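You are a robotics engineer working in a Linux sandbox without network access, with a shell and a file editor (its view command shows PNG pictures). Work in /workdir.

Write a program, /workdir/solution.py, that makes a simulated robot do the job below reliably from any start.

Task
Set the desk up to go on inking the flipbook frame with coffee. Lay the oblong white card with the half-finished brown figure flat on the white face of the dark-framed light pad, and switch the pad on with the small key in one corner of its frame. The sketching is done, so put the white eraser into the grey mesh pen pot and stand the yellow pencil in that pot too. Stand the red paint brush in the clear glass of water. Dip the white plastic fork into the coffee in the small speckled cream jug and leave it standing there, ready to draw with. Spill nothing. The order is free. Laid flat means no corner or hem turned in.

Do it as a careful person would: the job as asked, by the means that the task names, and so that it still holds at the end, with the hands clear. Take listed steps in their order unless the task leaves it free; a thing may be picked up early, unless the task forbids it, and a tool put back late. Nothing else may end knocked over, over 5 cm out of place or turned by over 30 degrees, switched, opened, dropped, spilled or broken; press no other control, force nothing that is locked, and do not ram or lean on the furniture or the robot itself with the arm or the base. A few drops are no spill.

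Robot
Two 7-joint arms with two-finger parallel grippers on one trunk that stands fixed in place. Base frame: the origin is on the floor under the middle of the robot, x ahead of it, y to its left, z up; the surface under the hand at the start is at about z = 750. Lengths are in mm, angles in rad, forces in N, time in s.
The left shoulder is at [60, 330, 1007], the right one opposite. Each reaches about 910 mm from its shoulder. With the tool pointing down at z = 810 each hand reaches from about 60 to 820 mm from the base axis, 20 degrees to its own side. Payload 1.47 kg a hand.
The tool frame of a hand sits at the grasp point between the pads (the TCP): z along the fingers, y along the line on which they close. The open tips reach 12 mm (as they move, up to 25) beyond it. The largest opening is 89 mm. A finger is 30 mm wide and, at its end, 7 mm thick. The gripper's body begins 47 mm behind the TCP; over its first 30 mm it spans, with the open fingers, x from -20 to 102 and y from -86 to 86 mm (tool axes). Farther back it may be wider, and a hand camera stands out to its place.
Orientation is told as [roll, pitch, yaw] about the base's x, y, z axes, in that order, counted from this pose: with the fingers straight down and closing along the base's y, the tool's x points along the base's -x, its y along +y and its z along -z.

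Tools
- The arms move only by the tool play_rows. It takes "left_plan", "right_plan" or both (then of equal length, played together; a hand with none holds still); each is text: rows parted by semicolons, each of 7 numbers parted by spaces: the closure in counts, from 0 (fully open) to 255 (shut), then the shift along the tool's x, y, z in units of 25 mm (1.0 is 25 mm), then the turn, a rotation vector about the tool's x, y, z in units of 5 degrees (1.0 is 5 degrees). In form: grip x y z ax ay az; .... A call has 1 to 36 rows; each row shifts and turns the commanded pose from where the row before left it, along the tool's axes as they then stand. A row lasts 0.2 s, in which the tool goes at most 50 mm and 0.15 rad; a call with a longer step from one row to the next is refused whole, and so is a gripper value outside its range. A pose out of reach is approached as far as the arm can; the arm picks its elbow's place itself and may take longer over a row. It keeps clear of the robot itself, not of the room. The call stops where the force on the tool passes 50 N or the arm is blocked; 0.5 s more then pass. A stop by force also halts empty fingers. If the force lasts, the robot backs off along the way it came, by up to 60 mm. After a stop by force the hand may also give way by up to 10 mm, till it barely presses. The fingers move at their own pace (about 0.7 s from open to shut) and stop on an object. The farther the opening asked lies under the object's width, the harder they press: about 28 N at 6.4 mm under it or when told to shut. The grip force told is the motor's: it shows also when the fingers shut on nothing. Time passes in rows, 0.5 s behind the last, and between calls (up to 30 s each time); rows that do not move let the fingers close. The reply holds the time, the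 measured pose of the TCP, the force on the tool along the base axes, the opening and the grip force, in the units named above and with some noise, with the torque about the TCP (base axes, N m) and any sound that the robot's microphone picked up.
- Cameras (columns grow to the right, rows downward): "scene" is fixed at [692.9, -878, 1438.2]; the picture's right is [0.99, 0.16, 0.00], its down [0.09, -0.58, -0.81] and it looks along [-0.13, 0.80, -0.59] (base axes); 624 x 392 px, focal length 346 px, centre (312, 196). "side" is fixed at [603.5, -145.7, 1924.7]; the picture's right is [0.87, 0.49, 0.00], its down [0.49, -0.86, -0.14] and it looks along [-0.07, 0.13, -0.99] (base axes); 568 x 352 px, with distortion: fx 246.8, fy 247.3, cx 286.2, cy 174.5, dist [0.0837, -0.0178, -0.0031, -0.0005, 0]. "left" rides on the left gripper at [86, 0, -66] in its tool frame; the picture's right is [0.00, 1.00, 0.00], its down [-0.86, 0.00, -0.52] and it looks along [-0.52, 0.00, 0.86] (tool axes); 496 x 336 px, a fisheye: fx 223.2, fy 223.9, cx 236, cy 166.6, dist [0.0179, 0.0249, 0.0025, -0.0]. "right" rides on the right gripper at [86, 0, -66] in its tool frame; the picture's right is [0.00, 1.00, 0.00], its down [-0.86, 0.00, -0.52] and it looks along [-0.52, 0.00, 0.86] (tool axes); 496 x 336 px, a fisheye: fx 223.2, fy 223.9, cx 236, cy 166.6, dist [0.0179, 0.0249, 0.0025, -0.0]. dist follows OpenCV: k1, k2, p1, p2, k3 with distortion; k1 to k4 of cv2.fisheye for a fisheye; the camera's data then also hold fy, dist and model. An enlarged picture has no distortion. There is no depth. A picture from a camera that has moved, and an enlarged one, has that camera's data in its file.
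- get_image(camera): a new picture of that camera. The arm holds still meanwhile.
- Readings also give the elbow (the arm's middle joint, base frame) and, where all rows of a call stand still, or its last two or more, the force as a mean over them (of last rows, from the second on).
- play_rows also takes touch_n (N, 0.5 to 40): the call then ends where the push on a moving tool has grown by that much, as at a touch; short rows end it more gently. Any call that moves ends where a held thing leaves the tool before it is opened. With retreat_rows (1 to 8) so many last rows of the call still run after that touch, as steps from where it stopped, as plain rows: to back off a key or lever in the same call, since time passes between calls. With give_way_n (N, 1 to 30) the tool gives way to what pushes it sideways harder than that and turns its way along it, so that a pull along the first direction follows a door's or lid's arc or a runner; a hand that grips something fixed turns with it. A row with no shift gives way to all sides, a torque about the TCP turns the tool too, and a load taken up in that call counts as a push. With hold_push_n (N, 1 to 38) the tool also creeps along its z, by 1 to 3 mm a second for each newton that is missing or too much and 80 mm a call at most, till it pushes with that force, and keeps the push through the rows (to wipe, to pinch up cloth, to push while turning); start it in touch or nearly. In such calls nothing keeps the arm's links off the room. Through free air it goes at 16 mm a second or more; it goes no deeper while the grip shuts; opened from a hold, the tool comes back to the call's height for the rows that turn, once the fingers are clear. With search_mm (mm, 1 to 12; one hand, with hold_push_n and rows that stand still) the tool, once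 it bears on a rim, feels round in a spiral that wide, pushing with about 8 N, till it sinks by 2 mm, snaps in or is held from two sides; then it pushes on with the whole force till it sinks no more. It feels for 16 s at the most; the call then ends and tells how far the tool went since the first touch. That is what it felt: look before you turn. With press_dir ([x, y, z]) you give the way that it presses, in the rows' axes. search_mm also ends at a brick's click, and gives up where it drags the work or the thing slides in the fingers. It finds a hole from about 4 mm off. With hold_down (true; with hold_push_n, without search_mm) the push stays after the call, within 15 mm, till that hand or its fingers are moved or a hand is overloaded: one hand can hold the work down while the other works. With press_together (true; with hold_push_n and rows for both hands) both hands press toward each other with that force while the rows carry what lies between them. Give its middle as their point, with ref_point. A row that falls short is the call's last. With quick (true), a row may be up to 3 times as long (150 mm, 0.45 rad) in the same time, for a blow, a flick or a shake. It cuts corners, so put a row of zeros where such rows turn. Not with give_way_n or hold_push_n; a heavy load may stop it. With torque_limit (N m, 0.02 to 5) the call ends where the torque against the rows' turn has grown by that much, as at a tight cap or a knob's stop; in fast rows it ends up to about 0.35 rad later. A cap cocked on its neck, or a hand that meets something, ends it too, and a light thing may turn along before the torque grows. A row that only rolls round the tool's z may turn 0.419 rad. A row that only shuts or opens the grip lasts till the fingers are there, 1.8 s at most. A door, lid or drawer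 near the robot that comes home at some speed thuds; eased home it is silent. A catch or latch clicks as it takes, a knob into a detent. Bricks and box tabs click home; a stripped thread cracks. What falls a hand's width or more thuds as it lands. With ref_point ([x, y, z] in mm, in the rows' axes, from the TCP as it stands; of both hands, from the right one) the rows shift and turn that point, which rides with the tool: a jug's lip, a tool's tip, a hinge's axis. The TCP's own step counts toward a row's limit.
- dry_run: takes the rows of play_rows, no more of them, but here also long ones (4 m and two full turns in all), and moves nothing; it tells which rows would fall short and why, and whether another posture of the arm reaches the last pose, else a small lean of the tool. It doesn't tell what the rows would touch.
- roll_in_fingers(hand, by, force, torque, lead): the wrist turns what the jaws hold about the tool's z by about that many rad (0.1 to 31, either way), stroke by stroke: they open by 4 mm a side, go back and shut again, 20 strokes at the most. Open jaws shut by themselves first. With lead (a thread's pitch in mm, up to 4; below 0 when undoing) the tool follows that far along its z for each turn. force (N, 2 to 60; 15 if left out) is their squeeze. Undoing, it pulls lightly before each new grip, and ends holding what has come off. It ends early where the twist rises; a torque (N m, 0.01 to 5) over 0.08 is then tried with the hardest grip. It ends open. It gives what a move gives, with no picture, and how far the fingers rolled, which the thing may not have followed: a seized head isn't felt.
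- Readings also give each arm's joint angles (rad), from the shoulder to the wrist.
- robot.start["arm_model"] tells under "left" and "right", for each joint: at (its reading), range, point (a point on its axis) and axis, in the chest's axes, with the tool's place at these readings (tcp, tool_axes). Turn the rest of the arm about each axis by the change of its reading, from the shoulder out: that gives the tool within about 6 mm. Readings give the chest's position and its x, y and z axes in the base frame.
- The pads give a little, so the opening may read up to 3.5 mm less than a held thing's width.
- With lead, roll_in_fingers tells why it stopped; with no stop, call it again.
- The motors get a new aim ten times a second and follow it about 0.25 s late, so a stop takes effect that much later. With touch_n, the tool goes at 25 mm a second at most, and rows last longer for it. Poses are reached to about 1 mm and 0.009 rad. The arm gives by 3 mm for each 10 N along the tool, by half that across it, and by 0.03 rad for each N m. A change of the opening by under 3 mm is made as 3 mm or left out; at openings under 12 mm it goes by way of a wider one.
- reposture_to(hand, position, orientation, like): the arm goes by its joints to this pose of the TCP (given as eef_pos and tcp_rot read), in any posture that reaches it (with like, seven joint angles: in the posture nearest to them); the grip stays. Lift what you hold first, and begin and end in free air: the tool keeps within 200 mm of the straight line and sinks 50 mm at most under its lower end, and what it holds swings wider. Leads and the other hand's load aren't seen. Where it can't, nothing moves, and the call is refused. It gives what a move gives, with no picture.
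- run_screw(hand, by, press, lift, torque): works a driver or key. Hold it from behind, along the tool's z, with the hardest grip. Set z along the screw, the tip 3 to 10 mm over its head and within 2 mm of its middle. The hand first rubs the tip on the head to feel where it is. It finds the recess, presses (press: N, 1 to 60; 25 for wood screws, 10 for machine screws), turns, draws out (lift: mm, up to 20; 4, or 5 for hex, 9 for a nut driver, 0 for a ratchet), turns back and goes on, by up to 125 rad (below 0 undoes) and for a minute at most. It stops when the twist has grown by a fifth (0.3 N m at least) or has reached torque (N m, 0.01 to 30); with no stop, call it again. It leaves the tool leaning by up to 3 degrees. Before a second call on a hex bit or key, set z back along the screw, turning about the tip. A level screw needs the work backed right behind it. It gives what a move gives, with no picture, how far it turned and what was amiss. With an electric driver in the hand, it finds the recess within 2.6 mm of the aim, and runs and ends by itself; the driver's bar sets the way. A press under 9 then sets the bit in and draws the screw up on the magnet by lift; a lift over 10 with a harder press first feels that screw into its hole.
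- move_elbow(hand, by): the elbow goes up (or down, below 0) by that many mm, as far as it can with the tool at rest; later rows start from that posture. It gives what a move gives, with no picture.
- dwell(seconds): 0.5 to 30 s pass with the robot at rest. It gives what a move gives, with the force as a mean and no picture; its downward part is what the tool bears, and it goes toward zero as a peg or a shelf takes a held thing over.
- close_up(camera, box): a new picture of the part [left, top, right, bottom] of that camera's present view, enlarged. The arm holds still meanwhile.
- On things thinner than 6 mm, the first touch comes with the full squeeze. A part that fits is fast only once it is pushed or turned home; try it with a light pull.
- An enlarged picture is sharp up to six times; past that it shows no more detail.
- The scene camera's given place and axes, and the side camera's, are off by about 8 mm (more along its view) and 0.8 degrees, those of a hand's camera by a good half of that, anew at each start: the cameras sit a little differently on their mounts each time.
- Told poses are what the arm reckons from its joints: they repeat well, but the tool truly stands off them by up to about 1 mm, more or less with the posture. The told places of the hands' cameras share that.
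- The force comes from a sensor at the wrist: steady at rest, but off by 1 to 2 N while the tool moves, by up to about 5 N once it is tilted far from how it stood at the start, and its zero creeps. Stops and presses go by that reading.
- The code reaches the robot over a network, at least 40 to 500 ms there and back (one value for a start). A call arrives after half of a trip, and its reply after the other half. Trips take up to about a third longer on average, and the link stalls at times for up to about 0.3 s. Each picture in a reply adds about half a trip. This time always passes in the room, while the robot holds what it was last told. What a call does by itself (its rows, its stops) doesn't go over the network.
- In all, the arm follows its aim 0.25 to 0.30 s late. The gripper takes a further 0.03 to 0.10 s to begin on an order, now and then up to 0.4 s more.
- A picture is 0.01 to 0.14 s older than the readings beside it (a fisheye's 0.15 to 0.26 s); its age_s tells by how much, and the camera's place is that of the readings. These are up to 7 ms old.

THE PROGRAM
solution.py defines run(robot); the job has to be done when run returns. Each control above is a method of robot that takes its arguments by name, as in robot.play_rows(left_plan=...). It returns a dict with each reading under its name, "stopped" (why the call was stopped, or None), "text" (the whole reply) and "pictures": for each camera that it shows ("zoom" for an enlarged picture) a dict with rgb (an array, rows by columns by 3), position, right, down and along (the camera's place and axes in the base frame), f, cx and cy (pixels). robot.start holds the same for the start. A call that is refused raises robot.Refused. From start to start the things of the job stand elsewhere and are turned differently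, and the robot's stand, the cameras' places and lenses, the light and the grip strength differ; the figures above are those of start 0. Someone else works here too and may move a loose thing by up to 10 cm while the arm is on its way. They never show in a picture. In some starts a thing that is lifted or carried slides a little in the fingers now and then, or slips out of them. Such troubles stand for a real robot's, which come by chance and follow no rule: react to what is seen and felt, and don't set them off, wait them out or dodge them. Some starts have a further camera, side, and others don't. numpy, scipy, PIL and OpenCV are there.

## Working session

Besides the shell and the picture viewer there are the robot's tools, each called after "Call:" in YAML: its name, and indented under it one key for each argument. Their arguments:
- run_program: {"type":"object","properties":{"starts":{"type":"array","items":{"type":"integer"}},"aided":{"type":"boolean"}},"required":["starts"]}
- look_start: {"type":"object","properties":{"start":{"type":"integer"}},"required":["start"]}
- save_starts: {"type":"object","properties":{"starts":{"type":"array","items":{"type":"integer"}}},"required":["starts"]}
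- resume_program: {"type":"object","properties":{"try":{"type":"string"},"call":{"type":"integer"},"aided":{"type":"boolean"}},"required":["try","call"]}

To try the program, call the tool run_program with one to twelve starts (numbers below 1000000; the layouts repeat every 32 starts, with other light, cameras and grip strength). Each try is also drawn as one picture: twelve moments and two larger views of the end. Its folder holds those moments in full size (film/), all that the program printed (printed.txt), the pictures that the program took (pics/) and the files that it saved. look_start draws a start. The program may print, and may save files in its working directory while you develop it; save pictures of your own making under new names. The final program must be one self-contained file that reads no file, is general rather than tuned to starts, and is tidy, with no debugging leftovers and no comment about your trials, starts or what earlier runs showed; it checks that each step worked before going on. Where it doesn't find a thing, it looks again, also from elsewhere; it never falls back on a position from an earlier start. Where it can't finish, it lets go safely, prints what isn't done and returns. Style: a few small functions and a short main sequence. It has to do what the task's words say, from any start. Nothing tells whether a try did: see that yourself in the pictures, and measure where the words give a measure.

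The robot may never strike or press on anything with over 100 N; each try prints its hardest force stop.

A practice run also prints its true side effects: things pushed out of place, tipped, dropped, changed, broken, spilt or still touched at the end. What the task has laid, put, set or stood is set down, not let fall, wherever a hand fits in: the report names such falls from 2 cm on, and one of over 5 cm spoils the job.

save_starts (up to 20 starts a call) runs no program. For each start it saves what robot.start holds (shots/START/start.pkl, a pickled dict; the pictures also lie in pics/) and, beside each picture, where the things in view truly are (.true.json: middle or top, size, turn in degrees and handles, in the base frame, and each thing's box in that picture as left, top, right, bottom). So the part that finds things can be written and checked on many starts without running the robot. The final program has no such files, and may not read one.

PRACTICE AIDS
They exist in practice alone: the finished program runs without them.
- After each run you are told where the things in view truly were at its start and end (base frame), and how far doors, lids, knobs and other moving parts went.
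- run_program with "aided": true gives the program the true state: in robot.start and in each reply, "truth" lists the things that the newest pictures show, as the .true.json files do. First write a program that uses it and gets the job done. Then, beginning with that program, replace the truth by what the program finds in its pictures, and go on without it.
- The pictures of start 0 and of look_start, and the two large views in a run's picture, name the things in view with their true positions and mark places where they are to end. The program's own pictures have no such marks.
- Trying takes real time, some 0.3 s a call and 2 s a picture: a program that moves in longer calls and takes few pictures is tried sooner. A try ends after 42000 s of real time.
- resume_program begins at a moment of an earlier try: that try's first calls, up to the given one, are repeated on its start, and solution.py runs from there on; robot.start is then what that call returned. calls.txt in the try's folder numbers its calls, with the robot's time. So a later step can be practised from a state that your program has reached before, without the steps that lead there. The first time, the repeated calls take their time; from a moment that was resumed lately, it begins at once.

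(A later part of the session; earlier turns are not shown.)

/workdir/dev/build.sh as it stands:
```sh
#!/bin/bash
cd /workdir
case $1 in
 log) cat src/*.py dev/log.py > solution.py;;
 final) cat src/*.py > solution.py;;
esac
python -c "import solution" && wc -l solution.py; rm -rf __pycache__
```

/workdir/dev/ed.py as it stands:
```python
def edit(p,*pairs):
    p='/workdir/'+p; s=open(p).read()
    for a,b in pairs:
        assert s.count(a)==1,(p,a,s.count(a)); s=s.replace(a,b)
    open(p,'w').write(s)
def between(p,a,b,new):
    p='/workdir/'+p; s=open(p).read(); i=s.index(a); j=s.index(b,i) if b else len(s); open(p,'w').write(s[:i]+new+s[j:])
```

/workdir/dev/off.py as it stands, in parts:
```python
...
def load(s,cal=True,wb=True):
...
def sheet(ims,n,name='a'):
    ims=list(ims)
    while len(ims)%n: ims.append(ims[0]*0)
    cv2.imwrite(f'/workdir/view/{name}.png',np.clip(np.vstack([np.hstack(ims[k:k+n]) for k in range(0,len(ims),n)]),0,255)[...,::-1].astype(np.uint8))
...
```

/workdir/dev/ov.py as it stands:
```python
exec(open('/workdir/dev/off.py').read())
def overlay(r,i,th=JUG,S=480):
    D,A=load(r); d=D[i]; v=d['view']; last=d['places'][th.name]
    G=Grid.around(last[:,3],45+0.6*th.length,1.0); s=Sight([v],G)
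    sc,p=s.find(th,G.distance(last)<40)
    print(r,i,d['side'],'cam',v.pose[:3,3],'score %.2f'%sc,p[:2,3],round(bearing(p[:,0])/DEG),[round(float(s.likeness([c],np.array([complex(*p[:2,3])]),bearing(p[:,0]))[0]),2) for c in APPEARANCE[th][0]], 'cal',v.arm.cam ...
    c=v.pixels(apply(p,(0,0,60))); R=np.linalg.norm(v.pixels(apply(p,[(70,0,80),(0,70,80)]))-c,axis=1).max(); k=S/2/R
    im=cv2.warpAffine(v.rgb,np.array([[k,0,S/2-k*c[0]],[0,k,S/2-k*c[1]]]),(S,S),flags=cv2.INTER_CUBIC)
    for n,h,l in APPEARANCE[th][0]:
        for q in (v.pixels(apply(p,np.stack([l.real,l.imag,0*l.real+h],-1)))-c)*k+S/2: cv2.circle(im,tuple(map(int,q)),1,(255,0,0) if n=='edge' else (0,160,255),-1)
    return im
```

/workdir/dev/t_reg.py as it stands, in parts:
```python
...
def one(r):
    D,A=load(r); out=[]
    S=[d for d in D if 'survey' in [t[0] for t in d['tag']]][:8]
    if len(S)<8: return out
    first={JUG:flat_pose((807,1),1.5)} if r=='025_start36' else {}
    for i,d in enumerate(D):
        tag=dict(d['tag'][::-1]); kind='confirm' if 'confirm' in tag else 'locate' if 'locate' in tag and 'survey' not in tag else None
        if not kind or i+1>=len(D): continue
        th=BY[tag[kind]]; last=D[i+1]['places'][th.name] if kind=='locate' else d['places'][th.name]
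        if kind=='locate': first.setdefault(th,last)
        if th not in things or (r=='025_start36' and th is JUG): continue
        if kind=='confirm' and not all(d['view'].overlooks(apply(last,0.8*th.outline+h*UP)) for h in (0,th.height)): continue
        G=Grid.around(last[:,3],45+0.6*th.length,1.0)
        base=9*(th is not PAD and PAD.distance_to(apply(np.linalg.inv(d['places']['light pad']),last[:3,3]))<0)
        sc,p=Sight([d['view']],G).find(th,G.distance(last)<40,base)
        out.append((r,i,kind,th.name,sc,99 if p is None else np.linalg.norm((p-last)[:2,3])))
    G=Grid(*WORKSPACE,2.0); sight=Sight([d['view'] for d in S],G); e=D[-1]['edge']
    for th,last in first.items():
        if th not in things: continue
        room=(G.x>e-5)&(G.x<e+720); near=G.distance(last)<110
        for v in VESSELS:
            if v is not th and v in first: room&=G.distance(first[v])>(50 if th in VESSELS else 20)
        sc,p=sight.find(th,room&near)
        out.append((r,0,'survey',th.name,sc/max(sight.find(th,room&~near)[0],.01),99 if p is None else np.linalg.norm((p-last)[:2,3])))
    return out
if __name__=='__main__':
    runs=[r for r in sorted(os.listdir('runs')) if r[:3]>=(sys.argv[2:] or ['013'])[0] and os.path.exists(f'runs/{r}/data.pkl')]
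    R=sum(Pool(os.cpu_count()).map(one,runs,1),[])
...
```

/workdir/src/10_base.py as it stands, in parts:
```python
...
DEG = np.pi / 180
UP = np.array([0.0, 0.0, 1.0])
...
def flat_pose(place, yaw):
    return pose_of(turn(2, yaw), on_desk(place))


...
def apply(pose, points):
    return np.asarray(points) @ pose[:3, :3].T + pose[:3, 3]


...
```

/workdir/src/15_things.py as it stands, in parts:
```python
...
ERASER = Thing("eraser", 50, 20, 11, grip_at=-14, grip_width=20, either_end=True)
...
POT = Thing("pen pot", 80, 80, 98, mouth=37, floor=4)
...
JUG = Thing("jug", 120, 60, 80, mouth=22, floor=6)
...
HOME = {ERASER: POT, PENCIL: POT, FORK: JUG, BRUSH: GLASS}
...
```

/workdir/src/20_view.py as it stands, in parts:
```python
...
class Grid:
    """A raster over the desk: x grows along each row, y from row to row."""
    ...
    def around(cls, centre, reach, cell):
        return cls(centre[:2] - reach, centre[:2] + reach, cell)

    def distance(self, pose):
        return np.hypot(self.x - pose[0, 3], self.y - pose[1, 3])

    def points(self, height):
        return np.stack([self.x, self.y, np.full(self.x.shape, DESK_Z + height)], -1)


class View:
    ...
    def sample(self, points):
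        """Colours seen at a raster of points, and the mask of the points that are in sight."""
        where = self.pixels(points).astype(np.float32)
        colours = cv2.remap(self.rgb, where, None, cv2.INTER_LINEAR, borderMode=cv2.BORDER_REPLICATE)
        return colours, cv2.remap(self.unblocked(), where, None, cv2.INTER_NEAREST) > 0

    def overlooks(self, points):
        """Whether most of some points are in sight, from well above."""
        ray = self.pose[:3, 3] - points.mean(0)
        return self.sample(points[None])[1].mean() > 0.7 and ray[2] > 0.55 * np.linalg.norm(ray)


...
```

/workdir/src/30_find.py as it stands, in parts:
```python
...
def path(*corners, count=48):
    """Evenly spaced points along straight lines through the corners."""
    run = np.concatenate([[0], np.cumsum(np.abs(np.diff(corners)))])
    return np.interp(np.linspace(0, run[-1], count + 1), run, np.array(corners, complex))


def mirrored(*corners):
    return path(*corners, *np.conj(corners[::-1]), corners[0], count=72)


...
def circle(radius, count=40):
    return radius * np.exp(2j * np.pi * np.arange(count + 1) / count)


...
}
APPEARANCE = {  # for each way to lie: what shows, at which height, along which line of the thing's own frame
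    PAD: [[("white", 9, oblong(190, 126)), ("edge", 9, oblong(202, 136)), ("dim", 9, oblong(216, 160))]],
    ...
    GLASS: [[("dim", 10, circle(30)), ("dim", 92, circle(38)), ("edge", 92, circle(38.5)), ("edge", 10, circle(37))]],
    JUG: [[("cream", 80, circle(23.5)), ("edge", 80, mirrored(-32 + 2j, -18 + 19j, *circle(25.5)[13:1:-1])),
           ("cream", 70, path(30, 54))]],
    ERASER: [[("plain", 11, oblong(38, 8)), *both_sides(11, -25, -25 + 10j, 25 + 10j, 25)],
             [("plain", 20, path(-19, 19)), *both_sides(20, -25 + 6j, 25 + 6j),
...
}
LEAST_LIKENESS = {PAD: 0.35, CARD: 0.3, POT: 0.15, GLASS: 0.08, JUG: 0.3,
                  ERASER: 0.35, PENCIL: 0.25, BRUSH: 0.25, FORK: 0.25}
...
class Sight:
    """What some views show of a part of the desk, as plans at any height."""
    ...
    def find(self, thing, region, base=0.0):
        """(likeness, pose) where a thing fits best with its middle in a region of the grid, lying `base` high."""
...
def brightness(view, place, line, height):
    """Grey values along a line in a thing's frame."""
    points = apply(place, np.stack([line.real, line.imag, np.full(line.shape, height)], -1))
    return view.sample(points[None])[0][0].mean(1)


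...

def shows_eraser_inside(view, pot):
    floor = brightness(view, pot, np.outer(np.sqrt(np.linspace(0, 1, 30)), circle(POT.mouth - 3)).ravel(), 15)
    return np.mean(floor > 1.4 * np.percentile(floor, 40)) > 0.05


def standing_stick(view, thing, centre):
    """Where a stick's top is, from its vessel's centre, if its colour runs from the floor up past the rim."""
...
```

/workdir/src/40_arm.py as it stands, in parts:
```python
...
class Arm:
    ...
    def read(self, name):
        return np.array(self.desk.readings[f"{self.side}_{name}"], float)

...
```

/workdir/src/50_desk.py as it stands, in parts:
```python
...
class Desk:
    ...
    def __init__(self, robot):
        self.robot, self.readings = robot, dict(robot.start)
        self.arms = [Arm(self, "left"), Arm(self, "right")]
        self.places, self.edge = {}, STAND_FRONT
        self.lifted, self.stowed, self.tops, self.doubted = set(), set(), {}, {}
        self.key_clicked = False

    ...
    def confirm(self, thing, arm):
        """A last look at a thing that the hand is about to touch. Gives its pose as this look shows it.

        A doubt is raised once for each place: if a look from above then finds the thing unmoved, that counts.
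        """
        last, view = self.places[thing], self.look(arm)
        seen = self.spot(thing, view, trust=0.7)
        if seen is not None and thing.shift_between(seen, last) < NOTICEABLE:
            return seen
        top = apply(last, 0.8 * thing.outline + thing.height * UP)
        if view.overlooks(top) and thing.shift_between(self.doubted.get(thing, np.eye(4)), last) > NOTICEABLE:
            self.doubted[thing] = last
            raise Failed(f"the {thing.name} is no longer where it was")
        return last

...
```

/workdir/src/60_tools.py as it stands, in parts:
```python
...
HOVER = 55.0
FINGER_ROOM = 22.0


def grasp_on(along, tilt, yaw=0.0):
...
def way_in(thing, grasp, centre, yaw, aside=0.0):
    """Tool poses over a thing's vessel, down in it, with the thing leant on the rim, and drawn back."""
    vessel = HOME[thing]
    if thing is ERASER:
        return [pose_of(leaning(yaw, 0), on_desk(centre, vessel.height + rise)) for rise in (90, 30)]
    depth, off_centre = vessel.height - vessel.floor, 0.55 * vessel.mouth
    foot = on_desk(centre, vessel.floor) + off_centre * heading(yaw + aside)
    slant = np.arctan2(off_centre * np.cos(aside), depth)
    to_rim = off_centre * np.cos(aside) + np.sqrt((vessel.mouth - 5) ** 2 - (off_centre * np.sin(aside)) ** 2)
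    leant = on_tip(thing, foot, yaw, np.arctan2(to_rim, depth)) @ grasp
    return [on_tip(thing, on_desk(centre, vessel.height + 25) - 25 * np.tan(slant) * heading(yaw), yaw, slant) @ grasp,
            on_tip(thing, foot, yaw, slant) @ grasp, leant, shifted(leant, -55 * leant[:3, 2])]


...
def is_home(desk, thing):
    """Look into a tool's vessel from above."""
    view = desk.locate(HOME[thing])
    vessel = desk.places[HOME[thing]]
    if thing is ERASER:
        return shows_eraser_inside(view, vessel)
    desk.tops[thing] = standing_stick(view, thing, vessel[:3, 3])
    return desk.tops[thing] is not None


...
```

View /workdir/view/a.png

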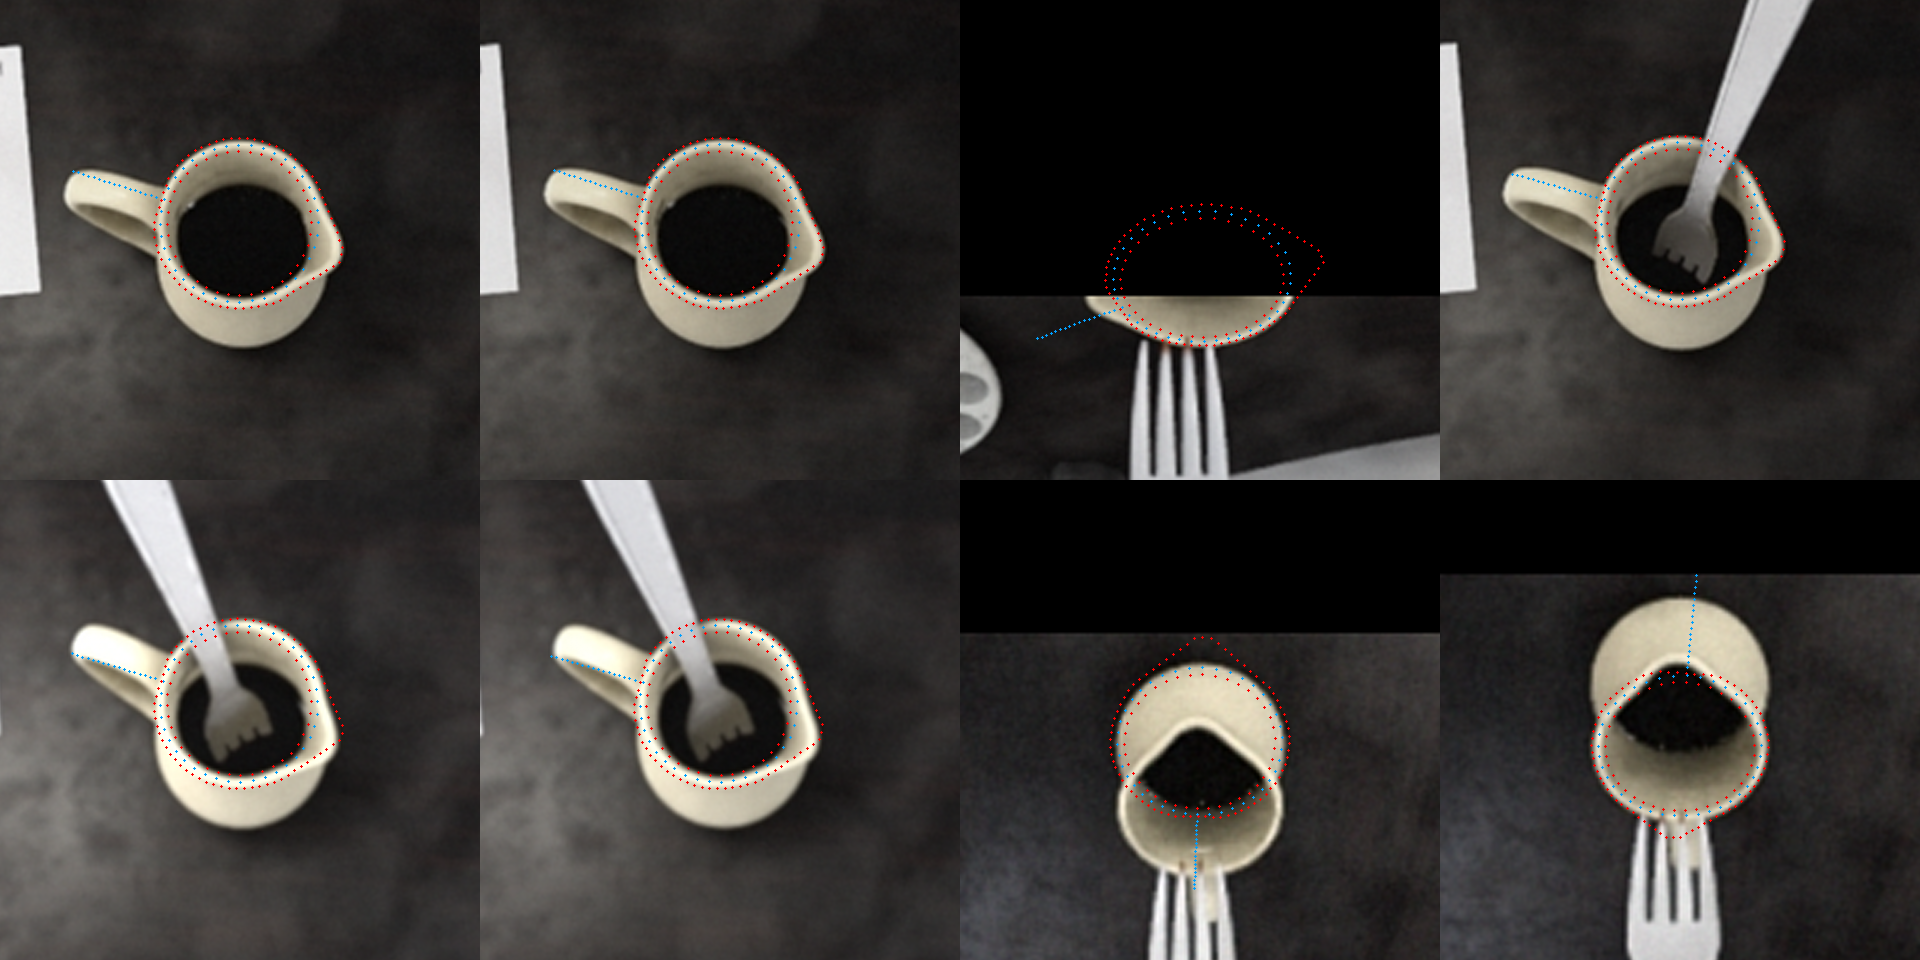

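```bash
cd /workdir && python - <<'EOF'
exec(open('/workdir/dev/ed.py').read())
edit('src/30_find.py',('''    JUG: [[("cream", 80, circle(23.5)), ("edge", 80, mirrored(-32 + 2j, -18 + 19j, *circle(25.5)[13:1:-1])),
           ("cream", 70, path(30, 54))]],
''','''    JUG: [[("cream", 79, np.append(0.92 * JUG_RIM, path(26, 52, count=24))),
           ("edge", 80, JUG_RIM), ("edge", 80, 0.85 * JUG_RIM), ("edge", 25, circle(30))]],
'''),('''APPEARANCE = {''','''JUG_RIM = mirrored(*circle(25.5)[1:14], -18 + 19j, -32 + 2j)
APPEARANCE = {'''))
EOF
python dev/t_reg.py jug 013; python - <<'EOF'
exec(open('/workdir/dev/ov.py').read())
sheet([overlay(*a) for a in [('025_start38',12),('025_start37',39),('025_start38',33),('025_start38',34),('014_start3',72),('017_start19',22),('025_start37',38),('025_start37',43)]],4)
EOF
```

```text
survey jug 19 med 39.78 17.57(025/43#0) 25.02(014/7#0) 29.41(025/38#0) 31.21(014/16#0) 32.40(014/3#0) 
     shift 4.08(025/44#0) 4.04(014/3#0) 2.97(025/38#0) 2.41(025/43#0) 2.16(025/42#0)
locate jug 77 med 0.67 0.37(014/3#72) 0.39(025/37#44) 0.39(014/3#97) 0.40(025/37#53) 0.45(025/38#34) 
     shift 10.42(025/38#29) 10.05(014/3#97) 1.46(025/44#12) 1.46(014/15#10) 1.41(017/19#43)
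confirm jug 13 med 0.39 0.21(025/44#43) 0.24(025/37#43) 0.24(017/19#22) 0.26(014/15#22) 0.30(017/14#28) 
     shift 3.42(014/15#21) 3.16(014/15#22) 2.78(025/37#43) 2.67(025/44#43) 2.09(025/44#42)
025_start38 12 right cam [ 824.7 -352.6 1092. ] score 0.70 [ 894.4 -352.4] 70 [1.0, 0.87, 0.92, 0.88] cal [-0.2 -0.5  9.7] [-0.  -0.5  0.4]
025_start37 39 right cam [ 618.9 -231.8 1113.6] score 0.83 [ 615.8 -229.4] -90 [1.0, 0.97, 0.96, 0.9] cal [ 1.8 -0.7 -3.7] [-0.1  0.   0.1]
025_start38 33 right cam [ 789.5 -295.4  851.6] score 0.07 [ 898.6 -350.2] 118 [0.95, 0.44, 0.43, 0.37] cal [-0.2 -0.5  9.7] [-0.  -0.5  0.4]
025_start38 34 right cam [ 812.9 -349.6 1091.2] score 0.45 [ 892.2 -352.6] 71 [0.95, 0.75, 0.78, 0.81] cal [-0.2 -0.5  9.7] [-0.  -0.5  0.4]
014_start3 72 right cam [ 805.2 -365.1 1107.6] score 0.37 [ 878.  -364.2] 70 [0.92, 0.67, 0.73, 0.81] cal [ 3.5 -0.2 -6.6] [-0.1  0.3 -0.2]
017_start19 22 right cam [634.  -96.1 917.4] score 0.24 [ 729.8 -151.4] -72 [0.78, 0.63, 0.82, 0.6] cal [1.5 3.7 6.1] [-0.4  0.4 -0. ]
025_start37 38 right cam [ 617.8 -125.9 1016.7] score 0.39 [ 617.4 -229.6] -82 [0.88, 0.65, 0.8, 0.85] cal [ 1.8 -0.7 -3.7] [-0.1  0.   0.1]
025_start37 43 right cam [ 617.5 -110.   919.8] score 0.24 [ 617.2 -227.6] 84 [0.91, 0.73, 0.63, 0.58] cal [ 1.8 -0.7 -3.7] [-0.1  0.   0.1]
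```

```bash
cd /workdir && python - <<'EOF'
exec(open('/workdir/dev/ed.py').read())
edit('src/30_find.py',("JUG: 0.3,","JUG: 0.12,"),
('''def shows_eraser_inside(view, pot):
    floor = brightness(view, pot, np.outer(np.sqrt(np.linspace(0, 1, 30)), circle(POT.mouth - 3)).ravel(), 15)
    return np.mean(floor > 1.4 * np.percentile(floor, 40)) > 0.05
''','''def under_eraser(view, centre):
    """The spots of the pot's floor that the eraser covers, from the pot's centre; none if it isn't in there."""
    spots = np.outer(np.sqrt(np.linspace(0, 1, 30)), circle(POT.mouth - 3)).ravel()
    floor = brightness(view, flat_pose(centre, 0), spots, 15)
    white = floor > 1.4 * np.percentile(floor, 40)
    return spots[white & (white.mean() > 0.05)]
'''))
edit('src/50_desk.py',('''        top = apply(last, 0.8 * thing.outline + thing.height * UP)
        if view.overlooks(top) and thing''','''        in_sight = all(view.overlooks(apply(last, 0.8 * thing.outline + rise * UP)) for rise in (0, thing.height))
        if in_sight and thing'''),
("        self.key_clicked = False","        self.covered, self.key_clicked = np.zeros(0), False"))
edit('src/60_tools.py',('''    vessel = desk.places[HOME[thing]]
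    if thing is ERASER:
        return shows_eraser_inside(view, vessel)
    desk.tops[thing] = standing_stick(view, thing, vessel[:3, 3])
''','''    centre = desk.places[HOME[thing]][:3, 3]
    if thing is ERASER:
        desk.covered = under_eraser(view, centre)
        return len(desk.covered) > 0
    desk.tops[thing] = standing_stick(view, thing, centre)
'''),
('''    vessel = HOME[thing]
    desk.confirm(vessel, arm)
    for aside in np.array([0, 70, -70, 180]) * DEG:
''','''    def on_eraser(aside):
        foot = OFF_CENTRE * POT.mouth * np.exp(1j * (yaw + aside))
        return vessel is POT and (np.abs(desk.covered - foot) < 5).sum() > 2

    vessel = HOME[thing]
    desk.confirm(vessel, arm)
    for aside in sorted(np.array([0, 50, -50, 90, -90, 180]) * DEG, key=on_eraser)[:4]:
'''),("0.55 * vessel.mouth","OFF_CENTRE * vessel.mouth"),("FINGER_ROOM = 22.0\n","FINGER_ROOM = 22.0\nOFF_CENTRE = 0.55  # where a stick's tip is set down, as a share of its vessel's radius\n"))
EOF
python - <<'EOF'
exec(open('/workdir/dev/off.py').read())
import os
D,A=load('025_start36')
for i in (12,21,30,38,47,76):
    last=D[i]['places']['jug']; G=Grid.around(last[:,3],200,1.0); print(i,Sight([D[i]['view']],G).find(JUG,G.distance(last)<130)[0])
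ims=[]
for r in sorted(os.listdir('runs')):
    if r[:3] not in ('014','017','025') or not os.path.exists(f'runs/{r}/data.pkl'): continue
    D,A=load(r); I=[i for i,d in enumerate(D) if ('is_home','eraser') in d['tag'] and d['tag'][0][0]=='look_at']
    for i in I[:4]:
        v=D[i]['view']; p=D[i+1]['places']['pen pot']; cov=under_eraser(v,p[:3,3])
        if len(cov):
            G=Grid.around(p[:,3],50,0.4); im=v.sample(G.points(15))[0][:250,:250].copy()
            for a in np.arange(0,360,15)*DEG:
                f=.55*37*np.exp(1j*a); cv2.circle(im,(int(125+f.real/.4),int(125+f.imag/.4)),3,(255,0,0) if (np.abs(cov-f)<5).sum()>2 else (0,255,0),-1)
            ims.append(im); break
sheet(ims,7)
EOF
```

```text
12 0.0048015676
21 0.011101115
30 0.008176531
38 0.008115031
47 0.0059729144
76 0.009259834
```

View /workdir/view/a.png

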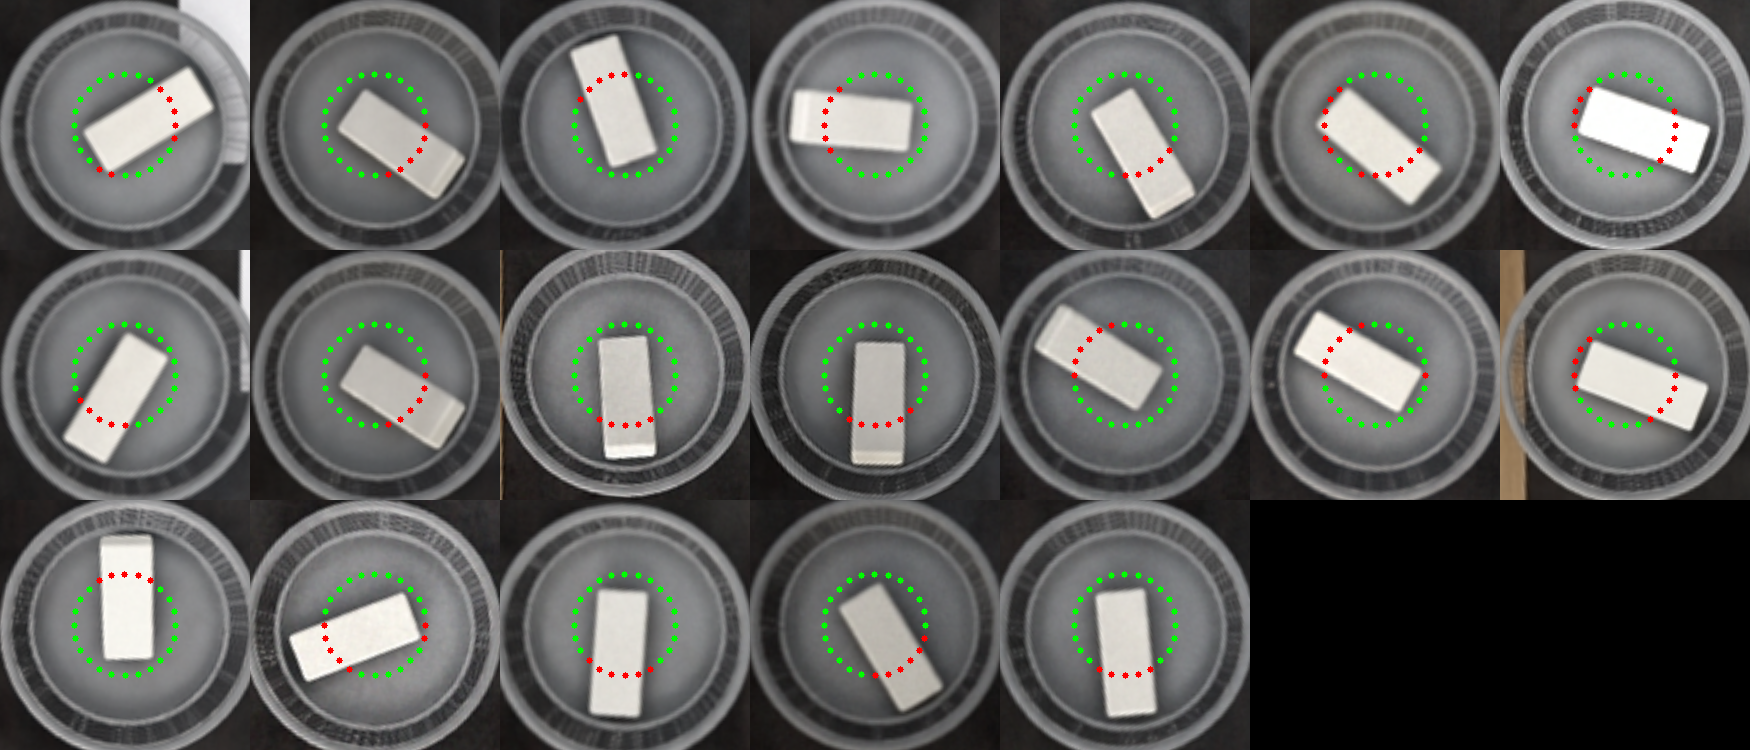

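```bash
cd /workdir && sed -i 's/(np.abs(desk.covered - foot) < 5).sum() > 2/(np.abs(desk.covered - foot) < 8).sum() > 3/' src/60_tools.py && dev/build.sh log && python -c "import solution"
```

```text
1490 solution.py
```

Call:
run_program:
  starts: [36,20,21,22,23,24]

```text
start 36: the program ran to its end; ended at 446 s after 252 calls; force stops 0; side effects: none; picture: runs/026_start36/film.png
truly, at the start (base frame, mm): half-inked card middle [710.0, -20.0, 750.0], its own corners [[662.0, 56.0, 750.0], [662.0, -96.0, 750.0], [758.0, -96.0, 750.0], [758.0, 56.0, 750.0]], 100% lying open; light pad face top [775.0, 220.0, 759.0], turned -90.0 degrees; eraser middle [647.0, -128.0, 755.0], turned -150.0 degrees; pen pot middle [558.0, 458.0, 799.0], turned -1.0 degrees; pencil middle [443.0, 176.0, 754.0], turned -127.0 degrees; paint brush middle [708.0, -280.0, 753.0], turned 178.0 degrees; rinsing glass middle [560.0, -558.0, 796.0], turned -148.0 degrees; stained plastic fork middle [442.0, -247.0, 756.0], turned 151.0 degrees; small coffee jug middle [811.0, 16.0, 790.0], turned 79.0 degrees
truly, at the end (base frame, mm): half-inked card middle [778.0, 223.0, 759.0], its own corners [[729.0, 300.0, 759.0], [730.0, 147.0, 759.0], [826.0, 147.0, 759.0], [826.0, 300.0, 759.0]], 100% lying open; light pad face top [775.0, 220.0, 759.0], turned -90.0 degrees; light pad power key middle [853.0, 117.0, 759.0], slid to -0.0 (shut 0.0, open 2.0); eraser middle [549.0, 453.0, 759.0], turned -143.0 degrees; pen pot middle [557.0, 459.0, 799.0], turned -1.0 degrees; pencil middle [564.0, 475.0, 828.0], turned -109.0 degrees; paint brush middle [561.0, -532.0, 834.0], turned 90.0 degrees; rinsing glass middle [560.0, -558.0, 796.0], turned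 -148.0 degrees; stained plastic fork middle [825.0, -7.0, 822.0], turned -30.0 degrees; small coffee jug middle [811.0, 16.0, 790.0], turned 79.0 degrees
truly, parts that move: lens flap turns from 0 (shut) to 150 (open) degrees: 0 at the start, 0 to 0 on the way, 0 at the end; camera power dial turns from 0 (shut) to 60 (open) degrees: 0 at the start, 0 to 0 on the way, 0 at the end; camera carriage slides from -160 (shut) to 40 (open) mm: -0.1 at the start, -0.1 to -0.1 on the way, -0.1 at the end; light pad power key slides from 0 (shut) to 2 (open) mm: -0 at the start, -0 to 1 on the way, -0 at the end; green clip tab turns from 0 (shut) to 32 (open) degrees: -0 at the start, -0 to -0 on the way, -0 at the end

start 20: the program ran to its end; ended at 552 s after 313 calls; force stops 0; side effects: none; picture: runs/026_start20/film.png
truly, at the start (base frame, mm): half-inked card middle [660.0, 30.0, 750.0], its own corners [[612.0, 106.0, 750.0], [612.0, -46.0, 750.0], [708.0, -46.0, 750.0], [708.0, 106.0, 750.0]], 100% lying open; light pad face top [725.0, 270.0, 759.0], turned -90.0 degrees; eraser middle [532.0, 66.0, 755.0], turned 127.0 degrees; pen pot middle [425.0, 538.0, 799.0], turned -147.0 degrees; pencil middle [390.0, -30.0, 754.0], turned -118.0 degrees; paint brush middle [918.0, -279.0, 753.0], turned 26.0 degrees; rinsing glass middle [739.0, -390.0, 796.0], turned -132.0 degrees; stained plastic fork middle [580.0, -83.0, 756.0], turned 87.0 degrees; small coffee jug middle [762.0, -103.0, 790.0], turned 34.0 degrees; light pad middle [725.0, 270.0, 754.0], turned -90.0 degrees
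truly, at the end (base frame, mm): half-inked card middle [727.0, 267.0, 759.0], its own corners [[679.0, 344.0, 759.0], [678.0, 192.0, 759.0], [775.0, 191.0, 759.0], [776.0, 343.0, 759.0]], 100% lying open; light pad face top [725.0, 270.0, 759.0], turned -90.0 degrees; light pad power key middle [803.0, 167.0, 759.0], slid to -0.0 (shut 0.0, open 2.0); eraser middle [421.0, 546.0, 759.0], turned 109.0 degrees; pen pot middle [424.0, 536.0, 799.0], turned -147.0 degrees; pencil middle [428.0, 553.0, 828.0], turned -113.0 degrees; paint brush middle [753.0, -368.0, 835.0], turned 60.0 degrees; rinsing glass middle [739.0, -390.0, 796.0], turned -132.0 degrees; stained plastic fork middle [766.0, -102.0, 822.0], turned 30.0 degrees; small coffee jug middle [762.0, -103.0, 790.0], turned 34.0 degrees
truly, parts that move: light pad power key slides from 0 (shut) to 2 (open) mm: -0 at the start, -0 to 0.9 on the way, -0 at the end; lens flap turns from 0 (shut) to 150 (open) degrees: 0 at the start, 0 to 0 on the way, 0 at the end; shutter button slides from 0 (shut) to 3 (open) mm: -0 at the start, -0 to -0 on the way, -0 at the end; camera power dial turns from 0 (shut) to 60 (open) degrees: 0 at the start, 0 to 0 on the way, 0 at the end; camera carriage slides from -160 (shut) to 40 (open) mm: -0.1 at the start, -0.1 to -0.1 on the way, -0.1 at the end; key lamp switch turns from -8 (shut) to 8 (open) degrees: 8 at the start, 8 to 8 on the way, 8 at the end; desk fan vanes turns from 0 (shut) to 180 (open) degrees: 0 at the start, 0 to 0 on the way, 0 at the end; green clip tab turns from 0 (shut) to 32 (open) degrees: -0 at the start, -0 to -0 on the way, -0 at the end

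start 21: the program ran to its end; ended at 759 s after 299 calls; force stops 0; side effects: none; picture: runs/026_start21/film.png
truly, at the start (base frame, mm): half-inked card middle [710.0, -20.0, 750.0], its own corners [[662.0, 56.0, 750.0], [662.0, -96.0, 750.0], [758.0, -96.0, 750.0], [758.0, 56.0, 750.0]], 100% lying open; light pad face top [775.0, 220.0, 759.0], turned -90.0 degrees; eraser middle [633.0, 123.0, 755.0], turned 160.0 degrees; pen pot middle [565.0, 297.0, 799.0], turned -7.0 degrees; pencil middle [591.0, 193.0, 754.0], turned -177.0 degrees; paint brush middle [692.0, -211.0, 753.0], turned 86.0 degrees; rinsing glass middle [558.0, -551.0, 796.0], turned -6.0 degrees; stained plastic fork middle [477.0, -289.0, 756.0], turned -112.0 degrees; small coffee jug middle [933.0, -326.0, 790.0], turned 88.0 degrees
truly, at the end (base frame, mm): half-inked card middle [774.0, 219.0, 759.0], its own corners [[720.0, 291.0, 759.0], [732.0, 139.0, 759.0], [828.0, 146.0, 759.0], [816.0, 298.0, 759.0]], 100% lying open; light pad face top [775.0, 220.0, 759.0], turned -90.0 degrees; light pad power key middle [853.0, 117.0, 759.0], slid to -0.0 (shut 0.0, open 2.0); eraser middle [572.0, 303.0, 759.0], turned 36.0 degrees; pen pot middle [564.0, 298.0, 799.0], turned -7.0 degrees; pencil middle [560.0, 282.0, 825.0], turned -90.0 degrees; paint brush middle [554.0, -525.0, 834.0], turned 91.0 degrees; rinsing glass middle [558.0, -551.0, 796.0], turned -6.0 degrees; stained plastic fork middle [477.0, -289.0, 756.0], turned -112.0 degrees; small coffee jug middle [933.0, -326.0, 790.0], turned 88.0 degrees
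truly, parts that move: light pad power key slides from 0 (shut) to 2 (open) mm: -0 at the start, -0 to 0.9 on the way, -0 at the end; lens flap turns from 0 (shut) to 150 (open) degrees: 0 at the start, 0 to 0 on the way, 0 at the end; shutter button slides from 0 (shut) to 3 (open) mm: -0 at the start, -0 to -0 on the way, -0 at the end; camera power dial turns from 0 (shut) to 60 (open) degrees: 0 at the start, 0 to 0 on the way, 0 at the end; camera carriage slides from -160 (shut) to 40 (open) mm: -0.1 at the start, -0.1 to -0.1 on the way, -0.1 at the end; key lamp switch turns from -8 (shut) to 8 (open) degrees: 8 at the start, 8 to 8 on the way, 8 at the end; dial turns from 0 (shut) to 355 (open) degrees: 0 at the start, 0 to 0 on the way, 0 at the end; green clip tab turns from 0 (shut) to 32 (open) degrees: -0 at the start, -0 to -0 on the way, -0 at the end
Not done: putting the fork into the jug (no arm can get there).

start 22: the program ran to its end; ended at 579 s after 367 calls; force stops 0; side effects: none; picture: runs/026_start22/film.png
truly, at the start (base frame, mm): half-inked card middle [510.0, -70.0, 750.0], its own corners [[463.0, 7.0, 750.0], [461.0, -146.0, 750.0], [558.0, -147.0, 750.0], [559.0, 6.0, 750.0]], 100% lying open; light pad face top [575.0, 170.0, 759.0], turned -90.0 degrees; eraser middle [269.0, 84.0, 755.0], turned 12.0 degrees; pen pot middle [413.0, 359.0, 799.0], turned -57.0 degrees; pencil middle [439.0, 26.0, 754.0], turned 114.0 degrees; paint brush middle [853.0, -416.0, 753.0], turned 63.0 degrees; rinsing glass middle [370.0, -309.0, 796.0], turned 85.0 degrees; stained plastic fork middle [591.0, -95.0, 756.0], turned 27.0 degrees; small coffee jug middle [557.0, -286.0, 790.0], turned 132.0 degrees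; light pad middle [575.0, 170.0, 754.0], turned -90.0 degrees
truly, at the end (base frame, mm): half-inked card middle [578.0, 172.0, 759.0], its own corners [[530.0, 248.0, 759.0], [529.0, 96.0, 759.0], [625.0, 95.0, 759.0], [626.0, 248.0, 759.0]], 100% lying open; light pad face top [575.0, 170.0, 759.0], turned -90.0 degrees; light pad power key middle [653.0, 67.0, 759.0], slid to -0.0 (shut 0.0, open 2.0); eraser middle [421.0, 364.0, 770.0], turned 36.0 degrees; pen pot middle [413.0, 358.0, 799.0], turned -56.0 degrees; pencil middle [426.0, 347.0, 828.0], turned 130.0 degrees; paint brush middle [383.0, -286.0, 834.0], turned 60.0 degrees; rinsing glass middle [370.0, -309.0, 796.0], turned 85.0 degrees; stained plastic fork middle [578.0, -282.0, 822.0], turned 57.0 degrees; small coffee jug middle [557.0, -286.0, 790.0], turned 132.0 degrees; camera power dial middle [722.0, 478.0, 1165.0], turned to 0.0 degrees (shut 0.0, open 60.0); camera carriage middle [758.0, 449.0, 1131.0], slid to -0.1 (shut -160.0, open 40.0); paper napkin middle [520.0, -700.0, 750.0], its own corners [[443.0, -650.0, 750.0], [470.0, -777.0, 750.0], [597.0, -750.0, 751.0], [570.0, -623.0, 751.0]], 100% lying open
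truly, parts that move: green clip tab turns from 0 (shut) to 32 (open) degrees: -0 at the start, -0 to -0 on the way, -0 at the end; camera carriage slides from -160 (shut) to 40 (open) mm: -0.1 at the start, -0.1 to -0.1 on the way, -0.1 at the end; camera power dial turns from 0 (shut) to 60 (open) degrees: 0 at the start, 0 to 0 on the way, 0 at the end; fill lamp switch turns from -8 (shut) to 8 (open) degrees: 8 at the start, 8 to 8 on the way, 8 at the end; lens flap turns from 0 (shut) to 150 (open) degrees: 0 at the start, 0 to 0 on the way, 0 at the end; key lamp switch turns from -8 (shut) to 8 (open) degrees: 8 at the start, 8 to 8 on the way, 8 at the end; light pad power key slides from 0 (shut) to 2 (open) mm: -0 at the start, -0 to 1 on the way, -0 at the end; desk fan speed dial turns from 0 (shut) to 120 (open) degrees: 0 at the start, 0 to 0 on the way, 0 at the end

start 23: the program ran to its end; ended at 498 s after 312 calls; force stops 0; side effects: none; picture: runs/026_start23/film.png
truly, at the start (base frame, mm): half-inked card middle [610.0, -20.0, 750.0], its own corners [[562.0, 56.0, 750.0], [562.0, -96.0, 750.0], [658.0, -96.0, 750.0], [658.0, 56.0, 750.0]], 100% lying open; light pad face top [675.0, 220.0, 759.0], turned -90.0 degrees; eraser middle [335.0, -18.0, 755.0], turned 110.0 degrees; pen pot middle [645.0, 414.0, 799.0], turned -105.0 degrees; pencil middle [437.0, 90.0, 754.0], turned 99.0 degrees; paint brush middle [776.0, -337.0, 753.0], turned -112.0 degrees; rinsing glass middle [493.0, -416.0, 796.0], turned -125.0 degrees; stained plastic fork middle [477.0, -113.0, 756.0], turned 98.0 degrees; small coffee jug middle [650.0, -177.0, 790.0], turned 160.0 degrees; light pad middle [675.0, 220.0, 754.0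], turned -90.0 degrees
truly, at the end (base frame, mm): half-inked card middle [678.0, 219.0, 759.0], its own corners [[631.0, 296.0, 759.0], [630.0, 143.0, 759.0], [726.0, 143.0, 759.0], [727.0, 295.0, 759.0]], 100% lying open; light pad face top [675.0, 220.0, 759.0], turned -90.0 degrees; light pad power key middle [753.0, 117.0, 759.0], slid to -0.0 (shut 0.0, open 2.0); eraser middle [648.0, 424.0, 759.0], turned -119.0 degrees; pen pot middle [642.0, 415.0, 799.0], turned -106.0 degrees; pencil middle [655.0, 402.0, 828.0], turned 123.0 degrees; paint brush middle [492.0, -442.0, 834.0], turned -91.0 degrees; rinsing glass middle [493.0, -416.0, 796.0], turned -125.0 degrees; stained plastic fork middle [665.0, -201.0, 822.0], turned -88.0 degrees; small coffee jug middle [650.0, -177.0, 790.0], turned 160.0 degrees
truly, parts that move: lens flap turns from 0 (shut) to 150 (open) degrees: 0 at the start, 0 to 0 on the way, 0 at the end; shutter button slides from 0 (shut) to 3 (open) mm: -0 at the start, -0 to -0 on the way, -0 at the end; camera power dial turns from 0 (shut) to 60 (open) degrees: 0 at the start, 0 to 0 on the way, 0 at the end; camera carriage slides from -160 (shut) to 40 (open) mm: -0.1 at the start, -0.1 to -0.1 on the way, -0.1 at the end; light pad power key slides from 0 (shut) to 2 (open) mm: -0 at the start, -0 to 0.9 on the way, -0 at the end; key lamp switch turns from -8 (shut) to 8 (open) degrees: 8 at the start, 8 to 8 on the way, 8 at the end; green clip tab turns from 0 (shut) to 32 (open) degrees: -0 at the start, -0 to -0 on the way, -0 at the end; dial turns from 0 (shut) to 355 (open) degrees: 0 at the start, 0 to 0 on the way, 0 at the end

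start 24: the program ran to its end; ended at 454 s after 283 calls; force stops 0; side effects: none; picture: runs/026_start24/film.png
truly, at the start (base frame, mm): half-inked card middle [610.0, -20.0, 750.0], its own corners [[562.0, 56.0, 750.0], [562.0, -96.0, 750.0], [658.0, -96.0, 750.0], [658.0, 56.0, 750.0]], 100% lying open; light pad face top [675.0, 220.0, 759.0], turned -90.0 degrees; eraser middle [414.0, 6.0, 755.0], turned 27.0 degrees; pen pot middle [500.0, 274.0, 799.0], turned -75.0 degrees; pencil middle [554.0, -202.0, 754.0], turned -117.0 degrees; paint brush middle [608.0, -326.0, 753.0], turned 2.0 degrees; rinsing glass middle [626.0, -505.0, 796.0], turned -151.0 degrees; stained plastic fork middle [340.0, -309.0, 756.0], turned -138.0 degrees; small coffee jug middle [692.0, -200.0, 790.0], turned -83.0 degrees
truly, at the end (base frame, mm): half-inked card middle [674.0, 220.0, 759.0], its own corners [[623.0, 294.0, 759.0], [630.0, 141.0, 759.0], [726.0, 146.0, 759.0], [719.0, 298.0, 759.0]], 100% lying open; light pad face top [675.0, 220.0, 759.0], turned -90.0 degrees; light pad power key middle [753.0, 117.0, 759.0], slid to -0.0 (shut 0.0, open 2.0); eraser middle [508.0, 281.0, 769.0], turned 29.0 degrees; pen pot middle [499.0, 275.0, 799.0], turned -75.0 degrees; pencil middle [502.0, 292.0, 828.0], turned -100.0 degrees; paint brush middle [652.0, -505.0, 834.0], turned 1.0 degrees; rinsing glass middle [626.0, -505.0, 796.0], turned -151.0 degrees; stained plastic fork middle [707.0, -195.0, 822.0], turned -28.0 degrees; small coffee jug middle [692.0, -200.0, 790.0], turned -83.0 degrees
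truly, parts that move: light pad power key slides from 0 (shut) to 2 (open) mm: -0 at the start, -0 to 1 on the way, -0 at the end; lens flap turns from 0 (shut) to 150 (open) degrees: 0 at the start, 0 to 0 on the way, 0 at the end; shutter button slides from 0 (shut) to 3 (open) mm: -0 at the start, -0 to -0 on the way, -0 at the end; camera power dial turns from 0 (shut) to 60 (open) degrees: 0 at the start, 0 to 0 on the way, 0 at the end; camera carriage slides from -160 (shut) to 40 (open) mm: -0.1 at the start, -0.1 to -0.1 on the way, -0.1 at the end; key lamp switch turns from -8 (shut) to 8 (open) degrees: 8 at the start, 8 to 8 on the way, 8 at the end; desk fan vanes turns from 0 (shut) to 180 (open) degrees: 0 at the start, 0 to 0 on the way, 0 at the end; green clip tab turns from 0 (shut) to 32 (open) degrees: -0 at the start, -0 to -0 on the way, -0 at the end
```

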